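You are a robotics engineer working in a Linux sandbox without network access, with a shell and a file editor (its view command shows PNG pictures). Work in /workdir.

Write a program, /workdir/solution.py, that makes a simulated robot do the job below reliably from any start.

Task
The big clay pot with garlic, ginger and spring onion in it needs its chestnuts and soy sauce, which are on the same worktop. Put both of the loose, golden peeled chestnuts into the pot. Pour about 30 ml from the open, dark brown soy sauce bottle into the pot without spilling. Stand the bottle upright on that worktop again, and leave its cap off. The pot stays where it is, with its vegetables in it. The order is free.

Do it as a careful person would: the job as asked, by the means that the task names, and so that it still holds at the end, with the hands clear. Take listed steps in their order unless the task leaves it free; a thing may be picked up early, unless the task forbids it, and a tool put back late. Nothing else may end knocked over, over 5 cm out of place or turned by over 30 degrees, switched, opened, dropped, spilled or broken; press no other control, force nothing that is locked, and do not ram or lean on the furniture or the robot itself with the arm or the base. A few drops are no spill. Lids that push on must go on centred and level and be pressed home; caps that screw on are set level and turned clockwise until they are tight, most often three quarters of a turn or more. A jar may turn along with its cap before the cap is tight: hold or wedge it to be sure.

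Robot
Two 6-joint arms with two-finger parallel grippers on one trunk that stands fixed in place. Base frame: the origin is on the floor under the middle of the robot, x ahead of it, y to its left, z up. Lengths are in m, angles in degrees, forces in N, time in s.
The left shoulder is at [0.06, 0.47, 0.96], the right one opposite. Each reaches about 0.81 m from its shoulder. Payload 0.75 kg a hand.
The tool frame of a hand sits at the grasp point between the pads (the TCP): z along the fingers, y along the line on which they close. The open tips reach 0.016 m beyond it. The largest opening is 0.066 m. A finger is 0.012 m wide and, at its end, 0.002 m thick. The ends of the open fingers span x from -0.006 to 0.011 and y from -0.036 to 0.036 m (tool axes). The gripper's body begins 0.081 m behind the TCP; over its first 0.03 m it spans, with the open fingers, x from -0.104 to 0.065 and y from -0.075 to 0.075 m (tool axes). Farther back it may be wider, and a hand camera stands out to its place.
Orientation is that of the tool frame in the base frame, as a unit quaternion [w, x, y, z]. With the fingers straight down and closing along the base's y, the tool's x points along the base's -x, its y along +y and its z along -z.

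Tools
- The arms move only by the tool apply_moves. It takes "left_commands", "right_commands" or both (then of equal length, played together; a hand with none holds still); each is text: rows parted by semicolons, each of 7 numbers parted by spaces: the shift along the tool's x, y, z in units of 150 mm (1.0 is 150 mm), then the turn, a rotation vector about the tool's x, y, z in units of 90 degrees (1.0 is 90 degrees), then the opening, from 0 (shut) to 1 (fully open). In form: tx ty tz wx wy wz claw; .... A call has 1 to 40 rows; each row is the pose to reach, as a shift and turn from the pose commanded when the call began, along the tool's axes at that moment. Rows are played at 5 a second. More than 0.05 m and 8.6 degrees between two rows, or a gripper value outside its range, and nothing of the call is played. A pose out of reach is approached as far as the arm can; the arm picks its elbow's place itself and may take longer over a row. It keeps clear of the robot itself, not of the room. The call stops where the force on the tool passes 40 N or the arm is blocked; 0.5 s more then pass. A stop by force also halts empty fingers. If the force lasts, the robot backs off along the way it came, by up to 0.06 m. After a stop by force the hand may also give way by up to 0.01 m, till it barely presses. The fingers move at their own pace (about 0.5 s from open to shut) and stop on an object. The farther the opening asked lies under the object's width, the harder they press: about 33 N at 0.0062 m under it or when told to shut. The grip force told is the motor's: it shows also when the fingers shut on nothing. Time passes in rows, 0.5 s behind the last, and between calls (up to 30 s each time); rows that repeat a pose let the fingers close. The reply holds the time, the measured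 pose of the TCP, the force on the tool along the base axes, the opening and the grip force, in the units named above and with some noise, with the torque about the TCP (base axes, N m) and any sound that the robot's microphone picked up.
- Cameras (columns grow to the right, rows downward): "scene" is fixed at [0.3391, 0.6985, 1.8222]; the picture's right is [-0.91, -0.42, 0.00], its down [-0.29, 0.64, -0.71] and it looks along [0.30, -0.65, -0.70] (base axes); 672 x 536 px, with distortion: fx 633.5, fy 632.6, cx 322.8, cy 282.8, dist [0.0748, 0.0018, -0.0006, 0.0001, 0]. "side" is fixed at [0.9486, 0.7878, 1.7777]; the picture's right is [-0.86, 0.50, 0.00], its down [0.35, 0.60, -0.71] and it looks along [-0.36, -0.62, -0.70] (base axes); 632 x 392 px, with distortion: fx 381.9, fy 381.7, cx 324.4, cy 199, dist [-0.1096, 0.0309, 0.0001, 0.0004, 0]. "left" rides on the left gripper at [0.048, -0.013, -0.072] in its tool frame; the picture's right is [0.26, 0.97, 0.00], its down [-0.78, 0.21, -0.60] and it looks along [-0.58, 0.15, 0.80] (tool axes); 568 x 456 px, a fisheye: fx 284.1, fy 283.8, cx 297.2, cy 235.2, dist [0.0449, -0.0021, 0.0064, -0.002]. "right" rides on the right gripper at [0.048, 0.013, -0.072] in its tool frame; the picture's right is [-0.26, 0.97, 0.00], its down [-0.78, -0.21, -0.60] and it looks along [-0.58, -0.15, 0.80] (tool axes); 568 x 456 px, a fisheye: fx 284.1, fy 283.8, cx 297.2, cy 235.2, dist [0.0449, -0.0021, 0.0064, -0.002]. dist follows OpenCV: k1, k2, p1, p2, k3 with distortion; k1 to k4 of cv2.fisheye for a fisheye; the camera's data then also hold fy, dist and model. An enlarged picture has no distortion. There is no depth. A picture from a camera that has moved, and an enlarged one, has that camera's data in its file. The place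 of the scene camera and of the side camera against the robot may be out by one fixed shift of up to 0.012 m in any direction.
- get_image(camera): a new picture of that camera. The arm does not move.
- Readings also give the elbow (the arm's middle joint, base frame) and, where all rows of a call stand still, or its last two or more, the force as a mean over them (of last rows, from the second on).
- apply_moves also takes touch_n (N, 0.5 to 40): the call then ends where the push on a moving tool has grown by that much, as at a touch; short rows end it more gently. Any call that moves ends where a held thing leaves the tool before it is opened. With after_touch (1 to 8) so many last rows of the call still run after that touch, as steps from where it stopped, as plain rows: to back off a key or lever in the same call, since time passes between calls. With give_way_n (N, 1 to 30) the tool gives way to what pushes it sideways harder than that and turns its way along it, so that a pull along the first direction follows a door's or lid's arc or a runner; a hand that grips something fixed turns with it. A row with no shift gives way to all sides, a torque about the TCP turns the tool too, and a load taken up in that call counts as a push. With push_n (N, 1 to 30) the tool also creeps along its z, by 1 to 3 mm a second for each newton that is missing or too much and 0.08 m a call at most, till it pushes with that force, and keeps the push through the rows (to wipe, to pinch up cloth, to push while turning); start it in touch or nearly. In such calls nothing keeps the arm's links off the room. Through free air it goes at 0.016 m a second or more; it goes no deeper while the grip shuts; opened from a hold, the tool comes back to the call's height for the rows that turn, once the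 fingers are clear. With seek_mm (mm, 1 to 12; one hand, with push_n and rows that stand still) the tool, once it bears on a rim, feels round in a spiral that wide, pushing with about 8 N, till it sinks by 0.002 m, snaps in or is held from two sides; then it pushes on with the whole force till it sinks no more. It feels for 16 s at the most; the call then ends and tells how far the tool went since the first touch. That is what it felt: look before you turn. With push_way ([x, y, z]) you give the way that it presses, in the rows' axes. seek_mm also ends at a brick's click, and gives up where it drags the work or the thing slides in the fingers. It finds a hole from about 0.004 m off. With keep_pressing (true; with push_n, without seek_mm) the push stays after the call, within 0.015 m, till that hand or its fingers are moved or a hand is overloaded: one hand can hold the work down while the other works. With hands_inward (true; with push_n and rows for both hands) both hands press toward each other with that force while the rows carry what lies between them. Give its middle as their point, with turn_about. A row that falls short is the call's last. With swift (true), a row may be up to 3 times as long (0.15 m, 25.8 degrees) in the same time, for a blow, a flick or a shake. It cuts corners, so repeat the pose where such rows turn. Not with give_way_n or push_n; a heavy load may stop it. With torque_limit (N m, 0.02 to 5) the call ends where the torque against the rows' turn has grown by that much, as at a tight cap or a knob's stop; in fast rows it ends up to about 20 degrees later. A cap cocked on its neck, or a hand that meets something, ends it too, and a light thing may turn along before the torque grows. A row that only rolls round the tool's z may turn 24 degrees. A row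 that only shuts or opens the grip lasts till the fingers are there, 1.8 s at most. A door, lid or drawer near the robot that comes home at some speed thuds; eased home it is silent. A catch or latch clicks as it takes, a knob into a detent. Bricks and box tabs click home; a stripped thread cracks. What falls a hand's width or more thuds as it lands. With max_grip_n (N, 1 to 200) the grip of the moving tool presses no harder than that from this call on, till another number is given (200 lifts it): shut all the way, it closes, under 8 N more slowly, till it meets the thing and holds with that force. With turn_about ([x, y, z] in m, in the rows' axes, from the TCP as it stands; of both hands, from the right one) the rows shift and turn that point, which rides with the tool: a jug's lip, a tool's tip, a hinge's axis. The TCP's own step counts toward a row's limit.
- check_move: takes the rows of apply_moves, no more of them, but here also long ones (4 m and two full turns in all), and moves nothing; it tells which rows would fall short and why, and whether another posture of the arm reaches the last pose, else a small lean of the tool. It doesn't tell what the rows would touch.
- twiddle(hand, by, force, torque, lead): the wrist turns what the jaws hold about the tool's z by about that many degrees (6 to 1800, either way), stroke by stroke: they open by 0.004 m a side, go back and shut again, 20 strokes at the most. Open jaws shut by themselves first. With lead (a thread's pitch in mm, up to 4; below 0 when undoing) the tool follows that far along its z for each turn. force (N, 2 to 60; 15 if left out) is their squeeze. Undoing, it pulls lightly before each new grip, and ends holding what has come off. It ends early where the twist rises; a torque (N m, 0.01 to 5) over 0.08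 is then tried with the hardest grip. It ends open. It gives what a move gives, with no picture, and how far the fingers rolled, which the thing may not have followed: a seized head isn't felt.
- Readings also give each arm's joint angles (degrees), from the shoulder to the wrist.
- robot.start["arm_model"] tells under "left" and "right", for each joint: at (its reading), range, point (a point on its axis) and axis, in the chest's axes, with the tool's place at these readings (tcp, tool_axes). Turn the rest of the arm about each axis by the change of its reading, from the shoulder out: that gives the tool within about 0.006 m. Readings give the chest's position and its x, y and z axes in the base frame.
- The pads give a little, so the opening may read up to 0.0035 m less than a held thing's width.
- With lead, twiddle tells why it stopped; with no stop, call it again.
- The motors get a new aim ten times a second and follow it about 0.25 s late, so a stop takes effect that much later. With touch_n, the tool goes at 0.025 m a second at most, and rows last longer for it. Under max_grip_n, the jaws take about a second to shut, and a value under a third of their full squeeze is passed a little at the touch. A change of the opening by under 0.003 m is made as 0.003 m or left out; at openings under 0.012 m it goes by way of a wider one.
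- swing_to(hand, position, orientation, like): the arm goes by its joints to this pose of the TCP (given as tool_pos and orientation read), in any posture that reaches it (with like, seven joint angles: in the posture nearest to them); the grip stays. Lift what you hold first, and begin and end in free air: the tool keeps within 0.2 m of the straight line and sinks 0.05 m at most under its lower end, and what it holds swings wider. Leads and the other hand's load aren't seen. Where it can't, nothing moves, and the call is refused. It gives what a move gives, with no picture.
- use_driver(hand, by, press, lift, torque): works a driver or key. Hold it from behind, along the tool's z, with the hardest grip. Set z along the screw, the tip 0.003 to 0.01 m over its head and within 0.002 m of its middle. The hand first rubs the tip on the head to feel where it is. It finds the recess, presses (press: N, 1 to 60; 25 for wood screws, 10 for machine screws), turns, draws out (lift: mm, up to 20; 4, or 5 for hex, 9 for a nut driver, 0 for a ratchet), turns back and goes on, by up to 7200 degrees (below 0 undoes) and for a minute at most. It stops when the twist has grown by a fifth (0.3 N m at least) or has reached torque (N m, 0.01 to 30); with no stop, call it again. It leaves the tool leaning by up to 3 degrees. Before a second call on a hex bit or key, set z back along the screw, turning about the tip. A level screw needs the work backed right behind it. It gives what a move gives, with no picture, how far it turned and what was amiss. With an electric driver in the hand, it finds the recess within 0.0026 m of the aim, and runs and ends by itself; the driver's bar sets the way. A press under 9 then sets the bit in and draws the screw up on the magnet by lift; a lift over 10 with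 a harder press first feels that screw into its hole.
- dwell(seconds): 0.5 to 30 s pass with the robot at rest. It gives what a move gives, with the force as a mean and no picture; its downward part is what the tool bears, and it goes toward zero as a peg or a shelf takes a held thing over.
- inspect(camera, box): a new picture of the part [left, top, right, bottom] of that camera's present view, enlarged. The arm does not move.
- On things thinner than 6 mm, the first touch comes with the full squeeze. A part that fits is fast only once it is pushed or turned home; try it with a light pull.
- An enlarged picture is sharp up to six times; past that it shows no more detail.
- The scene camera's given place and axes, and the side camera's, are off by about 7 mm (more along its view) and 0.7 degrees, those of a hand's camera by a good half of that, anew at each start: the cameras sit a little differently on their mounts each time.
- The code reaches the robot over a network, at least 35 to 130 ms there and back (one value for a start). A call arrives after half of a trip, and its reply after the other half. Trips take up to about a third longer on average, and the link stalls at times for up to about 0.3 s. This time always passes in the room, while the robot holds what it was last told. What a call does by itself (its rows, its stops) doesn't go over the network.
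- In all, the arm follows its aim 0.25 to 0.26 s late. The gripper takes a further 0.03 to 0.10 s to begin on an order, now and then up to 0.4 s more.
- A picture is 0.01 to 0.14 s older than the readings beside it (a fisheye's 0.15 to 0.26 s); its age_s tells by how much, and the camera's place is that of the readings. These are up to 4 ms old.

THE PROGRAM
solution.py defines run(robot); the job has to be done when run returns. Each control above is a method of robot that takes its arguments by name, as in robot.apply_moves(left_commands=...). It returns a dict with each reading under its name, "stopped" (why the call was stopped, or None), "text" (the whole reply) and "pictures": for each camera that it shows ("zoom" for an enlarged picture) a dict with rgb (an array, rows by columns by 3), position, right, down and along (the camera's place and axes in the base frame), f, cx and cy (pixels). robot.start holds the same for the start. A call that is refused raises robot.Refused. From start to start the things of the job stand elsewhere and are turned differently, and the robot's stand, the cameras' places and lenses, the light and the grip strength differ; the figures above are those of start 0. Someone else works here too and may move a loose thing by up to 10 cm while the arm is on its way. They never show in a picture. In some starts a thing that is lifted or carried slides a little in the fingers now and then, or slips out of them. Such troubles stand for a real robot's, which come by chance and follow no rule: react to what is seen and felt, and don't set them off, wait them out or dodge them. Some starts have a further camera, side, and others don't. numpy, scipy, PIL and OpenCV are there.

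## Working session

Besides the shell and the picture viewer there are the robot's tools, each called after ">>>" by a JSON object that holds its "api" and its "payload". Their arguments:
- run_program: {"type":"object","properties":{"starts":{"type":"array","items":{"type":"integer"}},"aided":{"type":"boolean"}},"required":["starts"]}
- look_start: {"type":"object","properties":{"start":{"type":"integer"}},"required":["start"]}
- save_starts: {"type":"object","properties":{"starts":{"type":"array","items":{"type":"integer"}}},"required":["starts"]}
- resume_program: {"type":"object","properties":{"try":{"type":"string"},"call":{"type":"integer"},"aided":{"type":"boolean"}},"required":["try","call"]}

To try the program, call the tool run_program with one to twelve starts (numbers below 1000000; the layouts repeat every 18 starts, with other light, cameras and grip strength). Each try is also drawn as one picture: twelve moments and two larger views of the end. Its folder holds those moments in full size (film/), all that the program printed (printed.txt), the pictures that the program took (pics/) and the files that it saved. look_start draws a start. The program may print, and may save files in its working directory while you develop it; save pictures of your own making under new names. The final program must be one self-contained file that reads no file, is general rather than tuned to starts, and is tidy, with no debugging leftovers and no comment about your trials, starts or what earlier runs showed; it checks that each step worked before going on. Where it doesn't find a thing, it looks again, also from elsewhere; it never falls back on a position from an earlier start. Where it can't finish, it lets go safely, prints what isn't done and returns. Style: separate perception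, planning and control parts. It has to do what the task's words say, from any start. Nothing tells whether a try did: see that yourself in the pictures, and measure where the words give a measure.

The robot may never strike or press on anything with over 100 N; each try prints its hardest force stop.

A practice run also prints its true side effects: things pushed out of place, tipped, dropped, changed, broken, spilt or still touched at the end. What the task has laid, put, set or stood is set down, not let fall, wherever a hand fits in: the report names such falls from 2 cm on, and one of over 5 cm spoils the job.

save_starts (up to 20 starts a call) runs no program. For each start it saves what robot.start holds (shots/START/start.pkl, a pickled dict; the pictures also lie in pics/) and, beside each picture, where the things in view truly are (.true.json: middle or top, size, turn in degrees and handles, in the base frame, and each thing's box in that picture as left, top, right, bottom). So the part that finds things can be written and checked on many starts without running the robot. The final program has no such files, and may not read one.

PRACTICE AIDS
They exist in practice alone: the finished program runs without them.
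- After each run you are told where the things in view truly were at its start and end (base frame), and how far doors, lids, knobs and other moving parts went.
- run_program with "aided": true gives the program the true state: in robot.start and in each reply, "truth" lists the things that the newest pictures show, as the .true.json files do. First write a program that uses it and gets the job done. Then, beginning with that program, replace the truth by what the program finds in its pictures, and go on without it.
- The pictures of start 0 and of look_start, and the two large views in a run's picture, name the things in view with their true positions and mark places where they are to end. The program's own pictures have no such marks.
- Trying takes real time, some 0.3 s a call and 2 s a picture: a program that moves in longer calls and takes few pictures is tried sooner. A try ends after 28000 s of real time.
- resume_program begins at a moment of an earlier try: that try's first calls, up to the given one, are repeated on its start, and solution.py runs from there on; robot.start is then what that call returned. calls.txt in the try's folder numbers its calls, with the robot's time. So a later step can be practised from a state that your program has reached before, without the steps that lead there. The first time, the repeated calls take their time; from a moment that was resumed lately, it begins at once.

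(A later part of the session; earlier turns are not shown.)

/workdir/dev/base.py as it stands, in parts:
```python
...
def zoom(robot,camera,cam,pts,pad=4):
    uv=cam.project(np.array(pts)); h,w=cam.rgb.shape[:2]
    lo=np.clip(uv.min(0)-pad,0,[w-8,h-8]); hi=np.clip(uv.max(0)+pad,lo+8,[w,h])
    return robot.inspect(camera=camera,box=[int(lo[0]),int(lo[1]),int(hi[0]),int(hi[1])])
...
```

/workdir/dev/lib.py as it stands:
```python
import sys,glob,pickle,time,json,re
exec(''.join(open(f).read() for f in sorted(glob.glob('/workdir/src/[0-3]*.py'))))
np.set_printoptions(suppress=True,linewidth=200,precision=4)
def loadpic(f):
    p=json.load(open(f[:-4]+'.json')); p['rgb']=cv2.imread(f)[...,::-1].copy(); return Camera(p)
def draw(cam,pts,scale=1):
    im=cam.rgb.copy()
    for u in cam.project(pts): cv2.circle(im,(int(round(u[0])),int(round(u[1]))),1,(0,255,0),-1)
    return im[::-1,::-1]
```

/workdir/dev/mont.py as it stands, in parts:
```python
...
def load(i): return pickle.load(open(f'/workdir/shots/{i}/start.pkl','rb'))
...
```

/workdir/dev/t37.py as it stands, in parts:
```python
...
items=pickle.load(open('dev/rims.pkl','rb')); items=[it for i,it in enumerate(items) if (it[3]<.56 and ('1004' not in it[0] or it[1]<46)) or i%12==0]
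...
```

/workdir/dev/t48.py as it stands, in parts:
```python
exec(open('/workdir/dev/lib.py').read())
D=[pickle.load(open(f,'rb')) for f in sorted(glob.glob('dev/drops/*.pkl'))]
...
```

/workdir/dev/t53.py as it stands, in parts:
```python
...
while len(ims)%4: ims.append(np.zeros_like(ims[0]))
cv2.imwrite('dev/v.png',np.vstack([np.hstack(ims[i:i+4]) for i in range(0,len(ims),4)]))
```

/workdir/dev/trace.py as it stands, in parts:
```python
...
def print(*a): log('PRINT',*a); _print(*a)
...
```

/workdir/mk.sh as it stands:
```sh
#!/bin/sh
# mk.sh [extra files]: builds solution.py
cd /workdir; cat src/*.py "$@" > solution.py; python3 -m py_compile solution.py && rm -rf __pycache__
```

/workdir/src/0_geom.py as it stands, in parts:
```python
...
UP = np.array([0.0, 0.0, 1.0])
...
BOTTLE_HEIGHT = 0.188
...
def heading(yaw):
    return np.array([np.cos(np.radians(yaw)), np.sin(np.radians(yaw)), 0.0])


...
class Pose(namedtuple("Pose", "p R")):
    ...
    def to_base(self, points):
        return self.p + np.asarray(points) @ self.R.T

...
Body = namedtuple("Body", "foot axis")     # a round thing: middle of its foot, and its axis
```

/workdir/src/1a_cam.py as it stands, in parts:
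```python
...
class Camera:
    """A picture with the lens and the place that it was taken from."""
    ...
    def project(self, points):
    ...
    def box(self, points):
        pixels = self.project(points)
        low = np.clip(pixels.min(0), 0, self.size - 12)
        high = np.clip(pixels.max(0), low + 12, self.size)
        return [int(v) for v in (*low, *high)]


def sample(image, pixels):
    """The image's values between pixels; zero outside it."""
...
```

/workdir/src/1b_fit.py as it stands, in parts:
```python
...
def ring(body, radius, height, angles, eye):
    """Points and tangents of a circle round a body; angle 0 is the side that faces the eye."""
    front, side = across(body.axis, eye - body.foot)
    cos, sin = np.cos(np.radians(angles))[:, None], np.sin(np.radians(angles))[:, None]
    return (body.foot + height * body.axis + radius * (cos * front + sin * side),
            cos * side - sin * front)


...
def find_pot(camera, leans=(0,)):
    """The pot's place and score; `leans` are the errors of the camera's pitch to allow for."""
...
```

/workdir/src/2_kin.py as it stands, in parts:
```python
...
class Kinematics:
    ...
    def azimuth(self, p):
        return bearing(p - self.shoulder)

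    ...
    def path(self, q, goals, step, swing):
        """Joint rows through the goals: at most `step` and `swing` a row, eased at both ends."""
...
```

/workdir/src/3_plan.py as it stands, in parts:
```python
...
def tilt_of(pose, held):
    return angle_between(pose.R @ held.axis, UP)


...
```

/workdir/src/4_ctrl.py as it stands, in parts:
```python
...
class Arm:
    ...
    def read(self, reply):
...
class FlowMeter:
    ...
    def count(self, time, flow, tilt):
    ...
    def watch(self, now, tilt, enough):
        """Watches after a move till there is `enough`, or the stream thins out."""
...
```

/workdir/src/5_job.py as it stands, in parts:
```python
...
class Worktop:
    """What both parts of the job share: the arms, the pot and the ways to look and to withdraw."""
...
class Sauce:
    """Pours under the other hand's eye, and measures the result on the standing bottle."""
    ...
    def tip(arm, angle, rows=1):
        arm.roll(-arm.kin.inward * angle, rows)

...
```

```bash
cd /workdir && python3 - <<'E'
import glob,cv2,numpy as np
ims=[]
for d in ['020_start133','021_start133','022_start114','022_start117','024_start126','023_start123']:
    fs=sorted(glob.glob('runs/%s/pics/*zoom.png'%d))
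    L=[l.split() for l in open('runs/%s/calls.txt'%d) if l[0].isdigit()]
    sel=[f for f in fs if abs(cv2.imread(f).mean(axis=(0,1))[2]/cv2.imread(f).mean(axis=(0,1))[0])>1.45][-2:]
    for f in sel:
        im=cv2.imread(f)[::-1,::-1]; im=cv2.resize(im,(480,int(480*im.shape[0]/im.shape[1])),interpolation=cv2.INTER_AREA)
        cv2.putText(im,d+' '+f[-12:-9],(5,20),0,.6,(0,255,0),2); ims.append(im)
h=max(i.shape[0] for i in ims); ims=[np.pad(i,((0,h-i.shape[0]),(0,0),(0,0))) for i in ims]
while len(ims)%4: ims.append(np.zeros_like(ims[0]))
cv2.imwrite('dev/v.png',np.vstack([np.hstack(ims[i:i+4]) for i in range(0,len(ims),4)]))
E
```

```text
(no output)
```

View /workdir/dev/v.png

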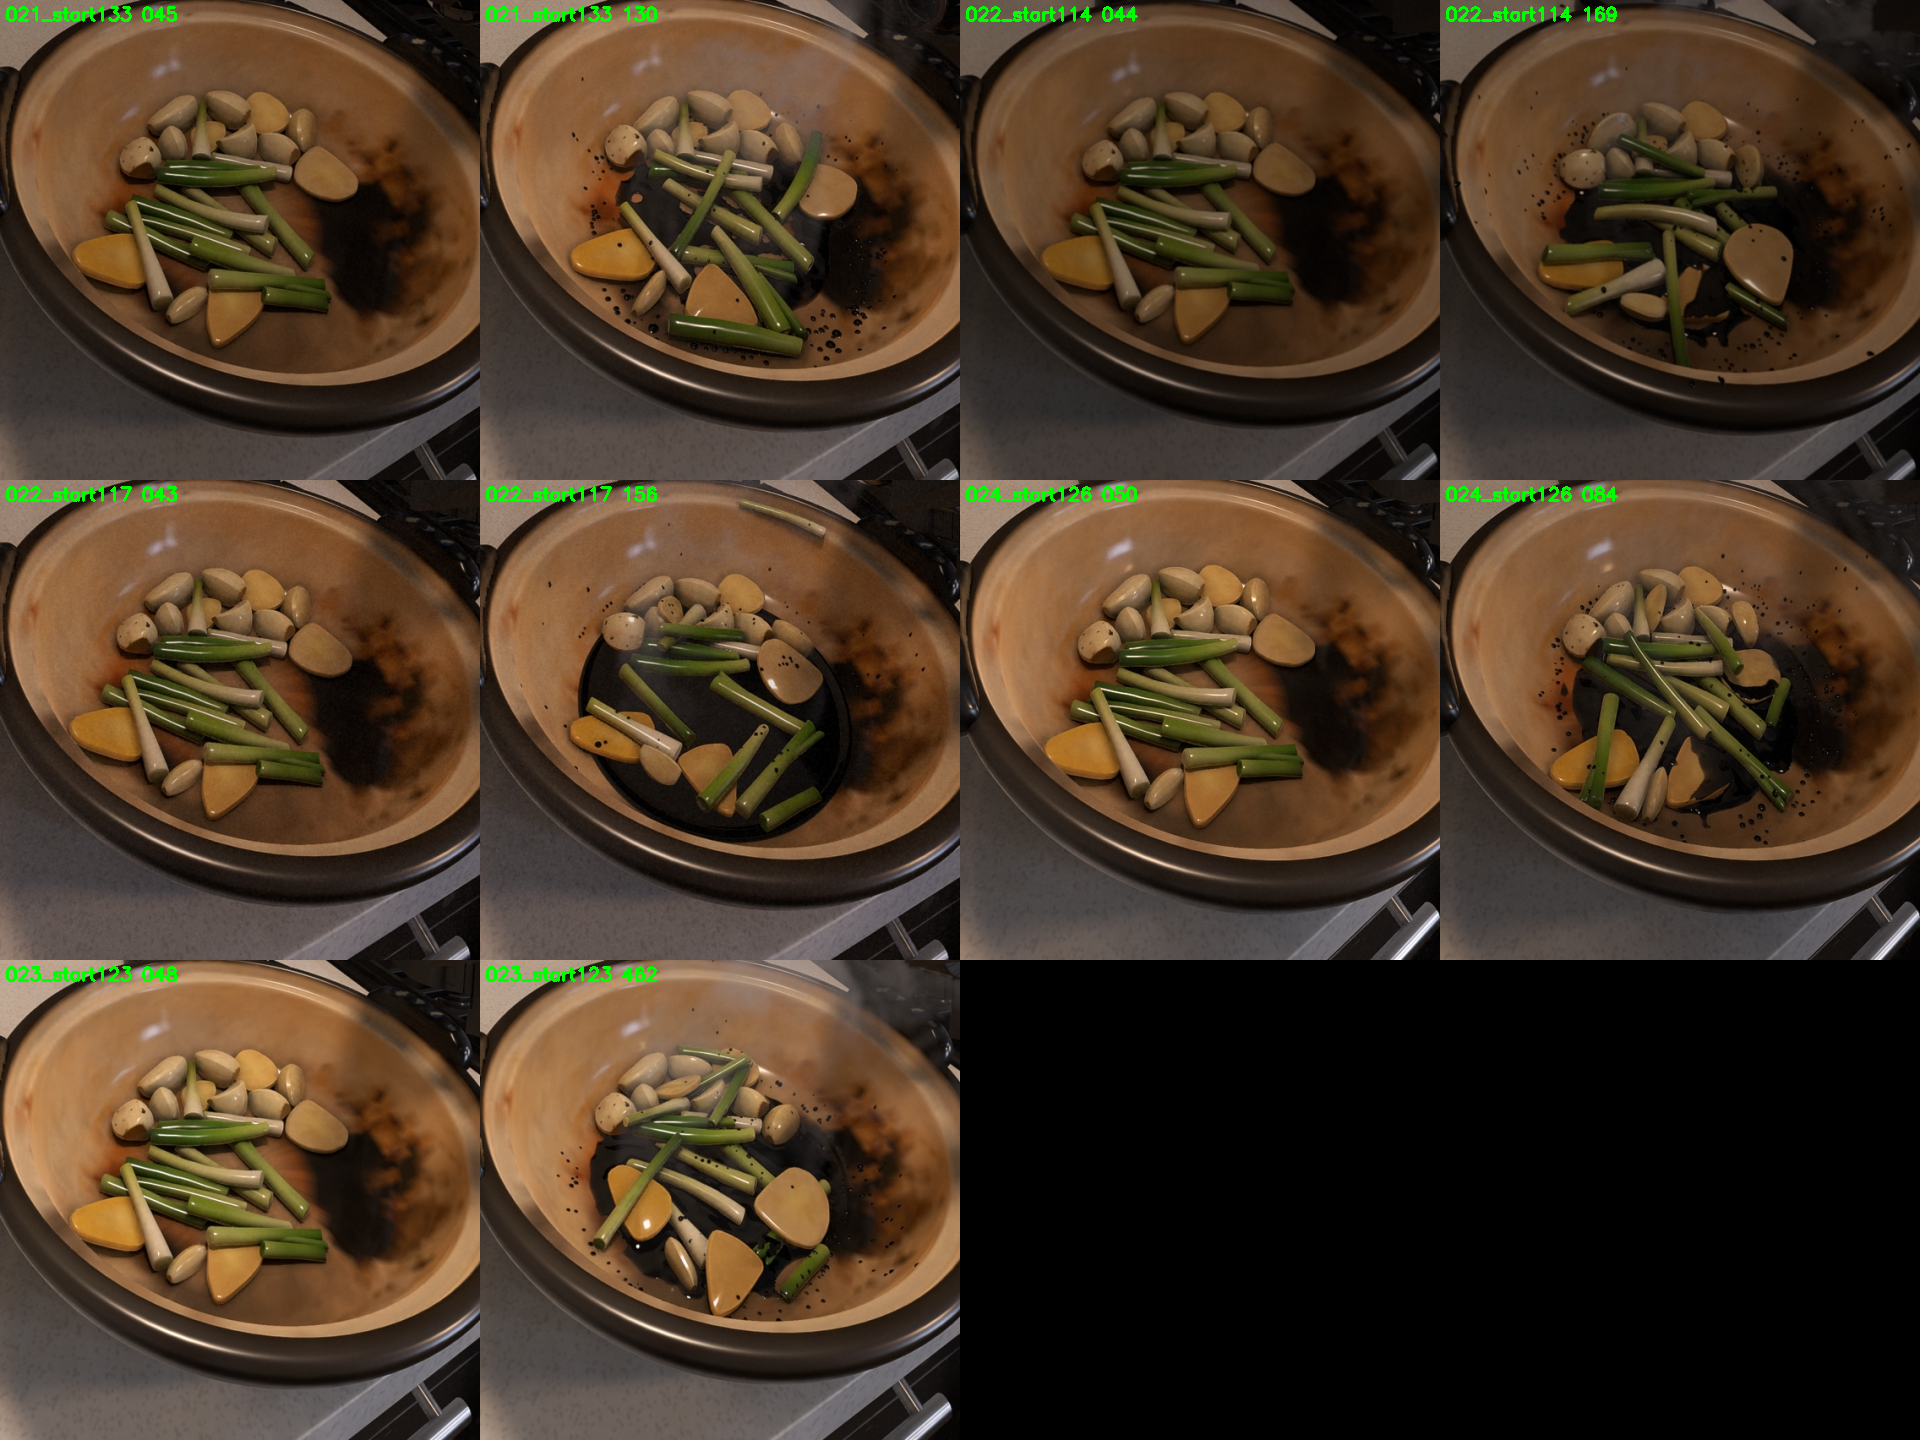

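```bash
cd /workdir && python3 - <<'E'
import glob,cv2,numpy as np
ims=[]
for d in sorted(glob.glob('runs/02[0234]_*')):
    fs=sorted(glob.glob(d+'/pics/*zoom.png'))
    sel=[f for f in fs if abs(cv2.imread(f).mean(axis=(0,1))[2]/cv2.imread(f).mean(axis=(0,1))[0])>1.45][-1:]
    for f in sel:
        im=cv2.imread(f)[::-1,::-1]; h,w=im.shape[:2]; im=im[int(h*.12):int(h*.8),int(w*.12):int(w*.88)]; im=cv2.resize(im,(380,340),interpolation=cv2.INTER_AREA)
        cv2.putText(im,d[5:]+' '+f[-12:-9],(5,20),0,.6,(0,255,0),2); ims.append(im)
while len(ims)%5: ims.append(np.zeros_like(ims[0]))
cv2.imwrite('dev/v.png',np.vstack([np.hstack(ims[i:i+5]) for i in range(0,len(ims),5)]))
E
```

```text
(no output)
```

View /workdir/dev/v.png

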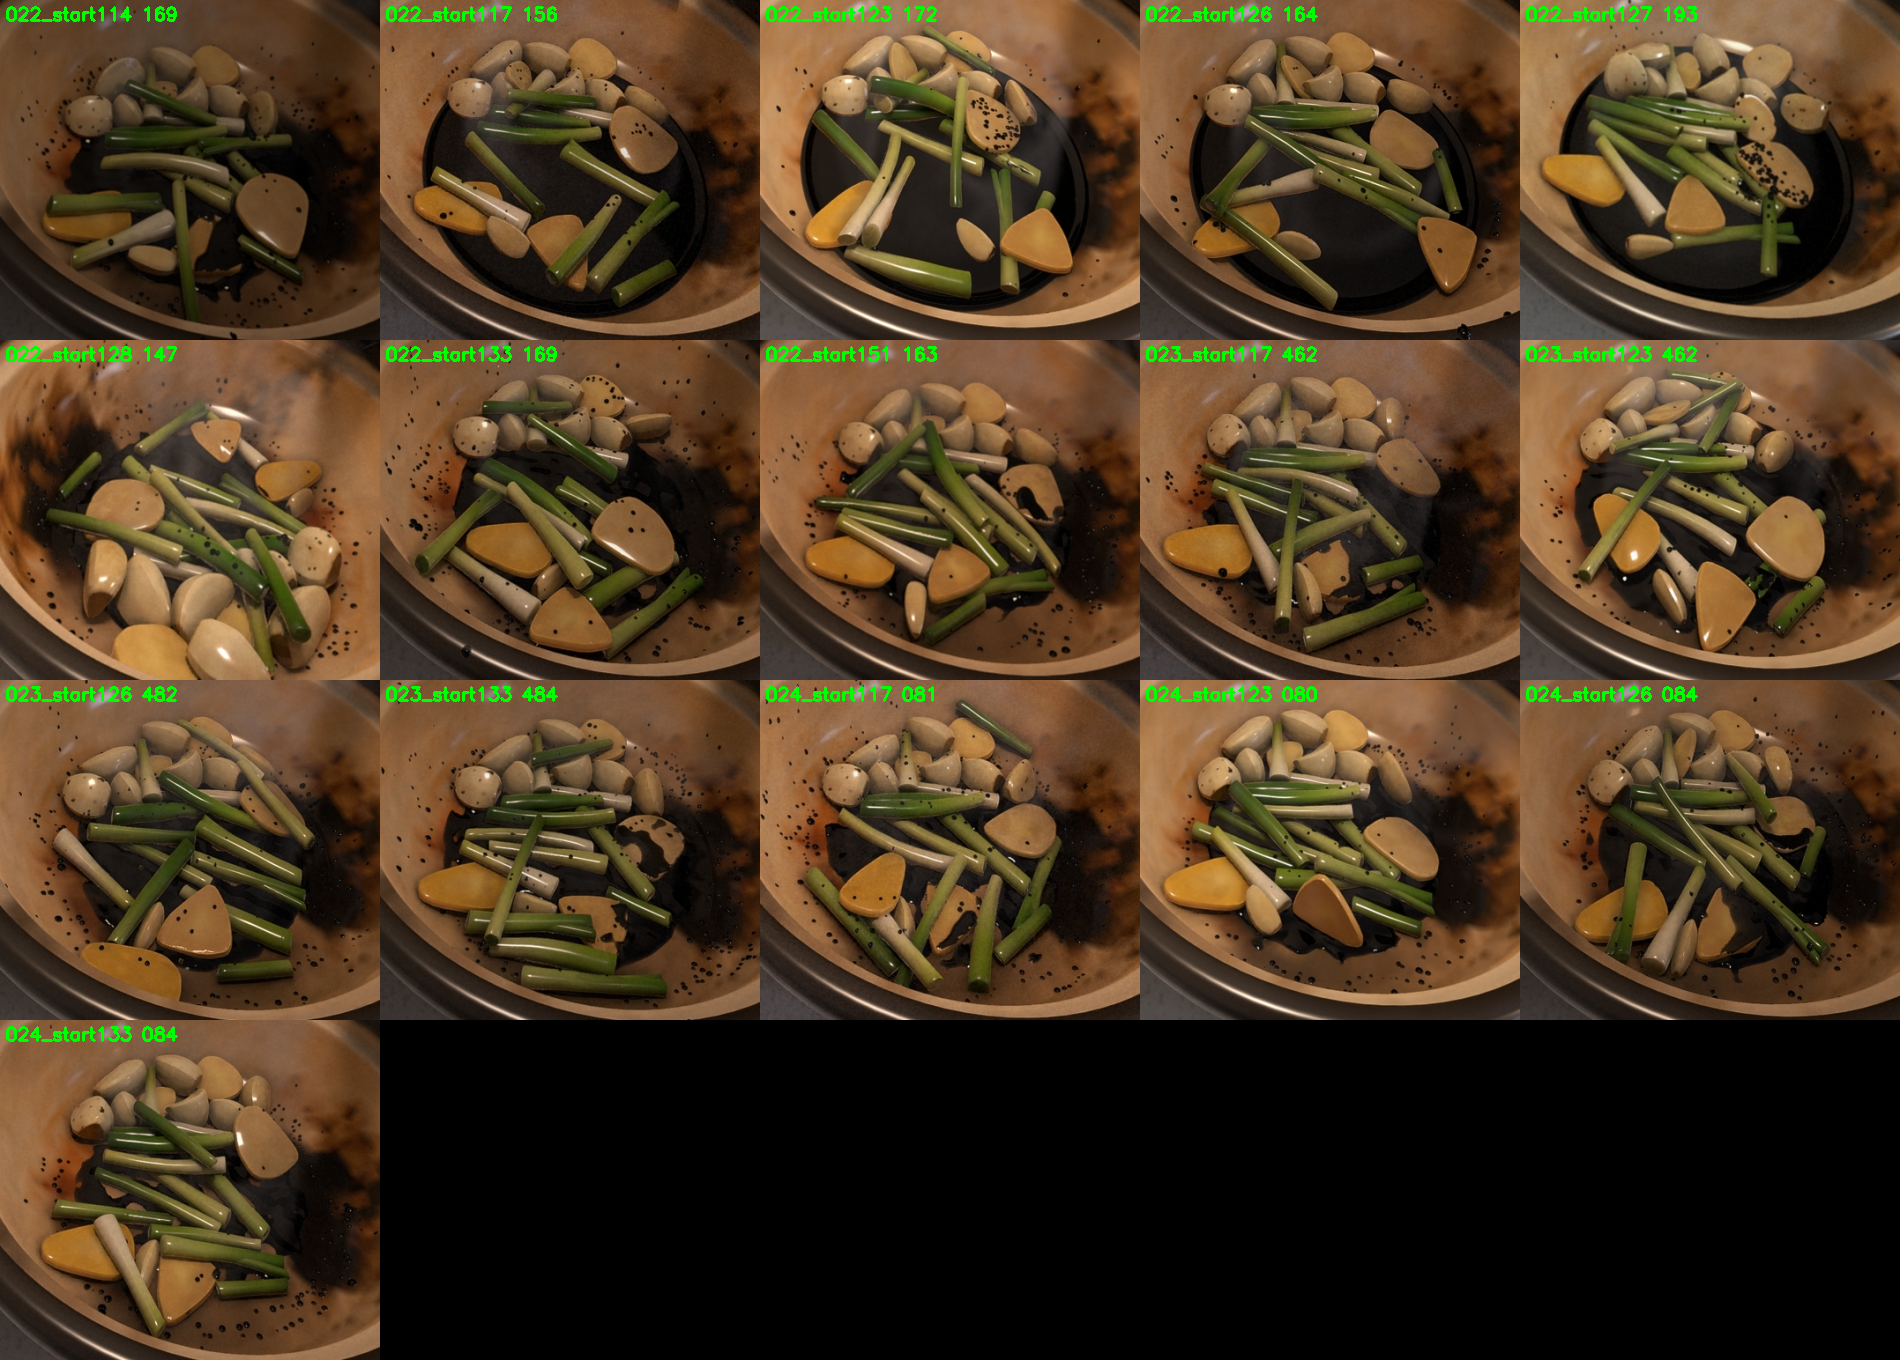

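```bash
cd /workdir && python3 - <<'E'
import glob,json,pickle,numpy as np,os,time
for f in sorted(glob.glob('shots/*/pics/*.true.json'))[:4]+sorted(glob.glob('runs/022_start117/pics/*.true.json'))[-3:]:
    t=json.load(open(f)); t=t if isinstance(t,list) else t.get('things',t); print(f,len(t),[x['name'][:6] for x in t] if isinstance(t,list) else list(t)[:5])
r=pickle.load(open('runs/024_start126/hop.pkl','rb'))
for row in (r['rows'][0],r['rows'][-1]): print(row)
for d in sorted(glob.glob('runs/02[0-4]*')+glob.glob('runs/030*')):
    fs=glob.glob(d+'/**',recursive=True); ts=[os.path.getmtime(f) for f in fs]; print(d[5:],time.strftime('%H:%M:%S',time.gmtime(min(ts))),time.strftime('%H:%M:%S',time.gmtime(max(ts))),end=' ; ')
E
grep -h "wall" runs/024_start126/log.txt | tail -5;  grep -h "wall" runs/029_start2024/log.txt | tail -8
```

```text
shots/0/pics/000_left.true.json 9 ['peeled', 'clay p', 'peeled', 'soy sa', 'sink u', 'front ', 'rear l', 'medium', 'oven d']
shots/0/pics/000_right.true.json 9 ['peeled', 'clay p', 'peeled', 'soy sa', 'sink u', 'front ', 'rear l', 'medium', 'oven d']
shots/0/pics/000_scene.true.json 9 ['peeled', 'clay p', 'peeled', 'soy sa', 'sink u', 'front ', 'rear l', 'medium', 'oven d']
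shots/0/pics/000_side.true.json 9 ['peeled', 'clay p', 'peeled', 'soy sa', 'sink u', 'front ', 'rear l', 'medium', 'oven d']
(71.4, 'tip -0.97', [('clay pot', [0.62, -0.08, 0.965], 0), ('soy sauce bottle', [0.645, -0.212, 1.089], 84), ('garlic clove', [0.666, -0.154, 0.932], 22), ('ginger slice', [0.629, -0.151, 0.925], 7), ('ginger slice', [0.691, -0.134, 0.933], 19), ('ginger slice', [0.687, -0.137, 0.929], 18), ('garlic clove', [0.66, -0.129, 0.93], 12), ('garlic clove', [0.703, -0.102, 0.936], 38), ('garlic clove', [0.671, -0.102, 0.93], 10), ('spring onion piece', [0.651, -0.102, 0.925], 1), ('spring onion piece', [0.608, -0.099, 0.925], 1), ('ginger slice', [0.686, -0.083, 0.924], 4)])
(99.4, 'w', [('clay pot', [0.62, -0.08, 0.965], 0), ('soy sauce bottle', [0.647, -0.213, 1.087], 81), ('garlic clove', [0.641, -0.146, 0.933], 58), ('ginger slice', [0.685, -0.137, 0.928], 17), ('ginger slice', [0.691, -0.133, 0.932], 17), ('garlic clove', [0.659, -0.127, 0.93], 13), ('spring onion piece', [0.635, -0.112, 0.936], 86), ('ginger slice', [0.61, -0.124, 0.923], 1), ('garlic clove', [0.702, -0.102, 0.936], 34), ('garlic clove', [0.668, -0.102, 0.93], 10), ('spring onion piece', [0.649, -0.102, 0.925], 1), ('spring onion piece', [0.584, -0.129, 0.924], 177), ('ginger slice', [0.681, -0.086, 0.934], 53)])
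020_start133 00:00:00 23:26:42 ; 020_start151 00:00:00 23:27:25 ; 020_start169 00:00:00 23:25:29 ; 020_start187 00:00:00 23:27:48 ; 021_start133 00:00:00 23:41:11 ; 021_start151 00:00:00 23:40:59 ; 021_start169 00:00:00 23:41:56 ; 021_start187 00:00:00 23:41:28 ; 022_start114 00:00:00 00:12:15 ; 022_start117 00:00:00 00:08:14 ; 022_start123 00:00:00 00:08:58 ; 022_start126 00:00:00 00:12:03 ; 022_start127 00:00:00 00:20:06 ; 022_start128 00:00:00 00:09:22 ; 022_start133 00:00:00 00:09:29 ; 022_start151 00:00:00 00:02:01 ; 023_start117 00:00:00 00:34:18 ; 023_start123 00:00:00 00:38:09 ; 023_start126 00:00:00 00:33:56 ; 023_start133 00:00:00 00:35:04 ; 024_start117 00:00:00 00:54:52 ; 024_start123 00:00:00 00:53:03 ; 024_start126 00:00:00 00:55:03 ; 024_start133 00:00:00 00:53:11 ; 030_start3000 00:00:00 05:14:02 ; 030_start3001 00:00:00 05:16:57 ; 030_start3002 00:00:00 05:10:31 ; 030_start3003 00:00:00 05:18:49 ; 030_start3004 00:00:00 05:13:33 ; 030_start3005 00:00:00 05:08:06 ; 030_start3006 00:00:00 05:27:12 ; 030_start3007 00:00:00 05:17:52 ; 030_start3008 00:00:00 05:08:07 ; 030_start3009 00:00:00 05:00:03 ; 030_start3010 00:00:00 05:13:16 ; 030_start3011 00:00:00 05:13:15 ; == serve right Body([ 0.6662 -0.3174  0.9013] ax [0. 0.]) wall 59
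== grasp right Body([ 0.6662 -0.3174  0.9013] ax [0. 0.]) wall 75
== lift right (Body([ 0.6593 -0.3129  0.9109] ax [0. 0.]), Pose([ 0.6674 -0.3106  0.9907] y15 p22), Pose([ 0.6697 -0.3109  0.9943] y15 p21), 0, 22) wall 98
== stand right (Body([ 0.6593 -0.3129  0.9109] ax [0. 0.]), Pose([ 0.6674 -0.3106  0.9907] y15 p22), Pose([ 0.6697 -0.3109  0.9943] y15 p21), 0, 22) wall 436
== gauge right Body([ 0.6593 -0.3129  0.9109] ax [0. 0.]) wall 555
== gauge right Body([ 0.635  -0.1747  0.9129] ax [0. 0.]) wall 110
== serve right Body([ 0.6398 -0.194   0.9054] ax [0. 0.]) wall 124
== grasp right Body([ 0.6398 -0.194   0.9054] ax [0. 0.]) wall 132
== lift right (Body([ 0.6379 -0.2031  0.913 ] ax [0. 0.]), Pose([ 0.646  -0.2032  0.9932] y24 p14), Pose([ 0.6483 -0.1995  1.0037] y25 p12), 0, 15) wall 153
== pour right left wall 175
== stand right (Body([ 0.6379 -0.2031  0.913 ] ax [0. 0.]), Pose([ 0.646  -0.2032  0.9932] y24 p14), Pose([ 0.6483 -0.1995  1.0037] y25 p12), 0, 15) wall 1794
== gauge right Body([ 0.6379 -0.2031  0.913 ] ax [0. 0.]) wall 2135
== park wall 2216
```

```bash
cd /workdir && cat > dev/t55.py <<'E'
exec(open('/workdir/dev/lib.py').read())
ims=[]
for s in range(18):
    ds=[d for d in glob.glob('shots/*') if int(d[6:])%18==s]
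    if not ds: continue
    d=ds[0]; cam=loadpic(d+'/pics/000_scene.png'); T=json.load(open(d+'/pics/000_scene.true.json')); T=T if isinstance(T,list) else T['things']
    t=[x for x in T if x['name']=='clay pot'][0]; pot,sc=find_pot(cam)
    g=np.mgrid[150:-150:300j,150:-150:300j].transpose(1,2,0)/1000
    P=pot.foot+np.dstack([g,np.full((300,300),0.018)]); im=sample(cam.rgb,cam.project(P))[...,::-1].copy()
    im=np.clip(im*(170/np.percentile(im,90)),0,255).astype(np.uint8)
    cv2.circle(im,(150,150),75,(255,255,255),1); cv2.putText(im,'%d turn %s'%(s,t.get('turn',t.get('yaw'))),(5,18),0,.6,(0,255,0),2); ims.append(im)
print(t)
while len(ims)%6: ims.append(np.zeros_like(ims[0]))
cv2.imwrite('dev/v.png',np.vstack([np.hstack(ims[i:i+6]) for i in range(0,len(ims),6)]))
E
python3 dev/t55.py
```

```text
{'name': 'clay pot', 'centre': [0.62, 0.02, 0.965], 'size': [0.31, 0.35, 0.109], 'yaw': 180.0, 'tilt': 0, 'foot_top_z': [0.91, 1.019], 'handles': [[0.623, -0.143, 1.006], [0.635, 0.182, 1.006]], 'box': [363, 237, 508, 422]}
```

View /workdir/dev/v.png

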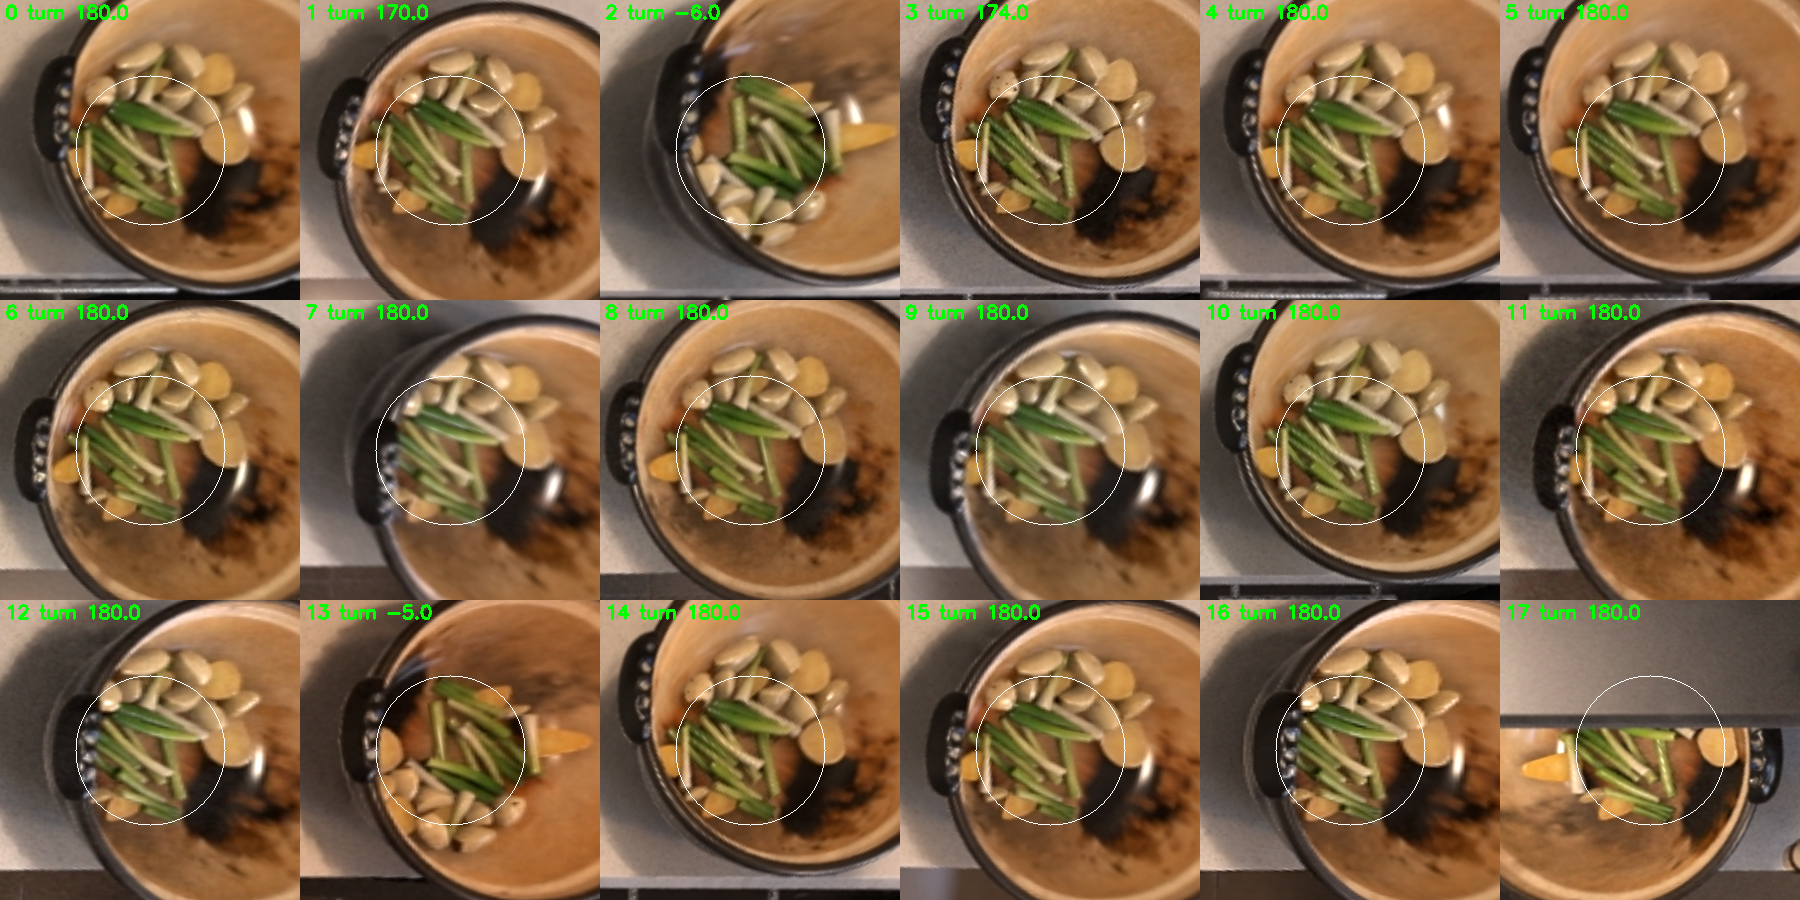

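```bash
cd /workdir && python3 - <<'E'
import glob,json
out={}
for s in range(18):
    d=[d for d in glob.glob('shots/*') if int(d[6:])%18==s][0]
    T=json.load(open(d+'/pics/000_scene.true.json')); T=T if isinstance(T,list) else T['things']
    out[s]=[[x['centre'][:2] for x in T if x['name']==n] for n in ('soy sauce bottle','peeled chestnut')]
print(out)
for d in glob.glob('shots/*'):
    if int(d[6:])%18==4:
        T=json.load(open(d+'/pics/000_scene.true.json')); T=T if isinstance(T,list) else T['things']; print(d,[x['centre'][:2] for x in T if x['name']=='soy sauce bottle'])
E
cat > dev/hop5.py <<'E'


# ---- experiment: what makes the vegetables hop ----
import os as _os
_plan_pour0=plan_pour
def plan_pour(kin, held, pot, tilt, height, leeway=0.065):
    v=_S['V']; ahead=heading(kin.azimuth(pot.foot))
    if tilt>60: height+=v.get('dz',0)
    pose=_plan_pour0(kin, held, pot, tilt, height, leeway)
    if 'short' in v and tilt>60:
        pose=_plan_pour0(kin, held, Body(pot.foot-ahead*(v['short']-.035)+np.cross(UP,ahead)*v.get('left',0),UP), tilt, height, leeway)
    return pose
def _dose(self, arm, meter, steepest):
    v=_S['V']; R=arm.robot; rec=_S['rec']=dict(v=v,rows=[],cam=_S['cam'],pot=tuple(_S['pot']))
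    rec['mouth']=arm.pose.to_base(self.held.foot+self.held.axis*BOTTLE_HEIGHT)-arm.pot.foot
    def note(r,V):
        _S['quiet']=True; z=R.inspect(camera=_S['cam'],box=_S['box']); _S['quiet']=False
        rec['rows'].append(dict(t=r['t'],V=V,n=_S['n'],thud=r['text'].count('thud'),things=[(t['name'],t['centre']) for t in z.get('truth',[]) if t['name'][:3] in('gar','gin','spr')]))
        return r['t']
    note(arm.reply,0)
    for _ in range(40):
        tilt=tilt_of(arm.pose,self.held); meter.watch(arm.reply['t'],tilt,6)
        if meter.running: break
        self.tip(arm,.5)
    brim,V,t=meter.brims[meter.brim],meter.drained[meter.brim],meter.times[-1]
    for _ in range(150):
        flow=(14.5*(tilt-brim)-V)/3
        if V+flow*.55>v['ml']: break
        old=tilt
        if flow<v['steady']: self.tip(arm,v['step']); r=arm.reply; tilt=tilt_of(arm.pose,self.held)
        else: r=R.dwell(seconds=.5)
        dt=r['t']-t; V+=max(14.5*((tilt+old)/2-brim)-V,0)*(1-np.exp(-dt/3)); t=note(r,V)
    self.tip(arm,-8); note(arm.reply,V); rec['back']=len(rec['rows'])
    for k in range(14): note(R.dwell(seconds=.5 if k<10 else 1.5),V)
    meter.amount=30; _pk.dump(rec,open('hop5.pkl','wb')); self.tip(arm,8-3)
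Sauce.dose=_dose
DOSE_SLACK=25
_park=Worktop.park
def _park2(self):
    rec=_S.get('rec')
    if rec:
        R=self.arms[0].robot; z=R.inspect(camera=_S['cam'],box=_S['box']); rec['rows'].append(dict(t=_S['last']['t'],V=0,n=_S['n'],thud=0,things=[]))
        rec['poured']=_S['sauce'].poured; _pk.dump(rec,open('hop5.pkl','wb'))
Worktop.park=_park2
_run5=run
def run(robot):
    fixed=[(n,Camera(p)) for n,p in robot.start['pictures'].items() if n in('scene','side')]
    (pot,score),name,cam=max([(find_pot(c),n,c) for n,c in fixed],key=lambda x:x[0][1]+.2*(x[1]=='scene'))
    _S.update(cam=name,pot=pot,box=cam.box(ring(pot,.135,.04,np.arange(0,360,10),cam.position)[0]))
    b=np.array([t['centre'][:2] for t in robot.start['truth'] if t['name']=='soy sauce bottle'][0])
    layout=min(BOTTLES,key=lambda k:np.linalg.norm(b-BOTTLES[k])); key=TABLE[layout]
    _S['V']=dict(dict(ml=30,steady=1.9,step=.5),**VARIANTS[key],key=key); print('layout',layout,key)
    _run5(robot)
E
```

```text
{0: [[[0.661, -0.32]], [[0.569, 0.232], [0.637, 0.15]]], 1: [[[0.533, -0.24]], [[0.634, 0.285], [0.571, 0.323]]], 2: [[[0.617, -0.33]], [[0.613, 0.232], [0.611, 0.18]]], 3: [[[0.669, -0.192]], [[0.65, 0.319], [0.514, 0.337]]], 4: [[[0.559, -0.244]], [[0.575, 0.329], [0.658, 0.301]]], 5: [[[0.683, -0.241]], [[0.535, 0.253], [0.553, 0.325]]], 6: [[[0.522, -0.208]], [[0.542, 0.3], [0.651, 0.276]]], 7: [[[0.537, -0.219]], [[0.6, 0.302], [0.52, 0.289]]], 8: [[[0.638, -0.184]], [[0.619, 0.352], [0.556, 0.388]]], 9: [[[0.627, -0.248]], [[0.563, 0.282], [0.636, 0.303]]], 10: [[[0.665, -0.223]], [[0.601, 0.301], [0.532, 0.288]]], 11: [[[0.608, -0.247]], [[0.537, 0.271], [0.647, 0.272]]], 12: [[[0.592, -0.208]], [[0.571, 0.247], [0.653, 0.323]]], 13: [[[0.633, -0.329]], [[0.57, 0.232], [0.637, 0.151]]], 14: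 [[[0.562, -0.298]], [[0.541, 0.25], [0.616, 0.249]]], 15: [[[0.527, -0.268]], [[0.615, 0.276], [0.515, 0.207]]], 16: [[[0.578, -0.208]], [[0.588, 0.288], [0.595, 0.238]]], 17: [[[0.537, -0.216]], [[0.533, 0.314], [0.635, 0.311]]]}
shots/4 [[0.559, -0.244]]
```

```bash
cd /workdir && sed -i "s/; self.tip(arm,8-3)//" dev/hop5.py && cat > dev/table.py <<'E'
BOTTLES={0:[0.661,-0.32],1:[0.533,-0.24],2:[0.617,-0.33],3:[0.669,-0.192],4:[0.559,-0.244],5:[0.683,-0.241],6:[0.522,-0.208],7:[0.537,-0.219],8:[0.638,-0.184],9:[0.627,-0.248],10:[0.665,-0.223],11:[0.608,-0.247],12:[0.592,-0.208],13:[0.633,-0.329],14:[0.562,-0.298],15:[0.527,-0.268],16:[0.578,-0.208],17:[0.537,-0.216]}
VARIANTS=dict(A={},SW=dict(steady=.6,step=.3,short=.095),F=dict(steady=7,step=1.5),L=dict(ml=22))
TABLE={4:'A',9:'A',5:'SW',10:'SW',6:'F',11:'F',7:'L',12:'L',17:'L'}
E
./mk.sh dev/trace.py dev/hop5.py dev/table.py
```

```text
(no output)
```

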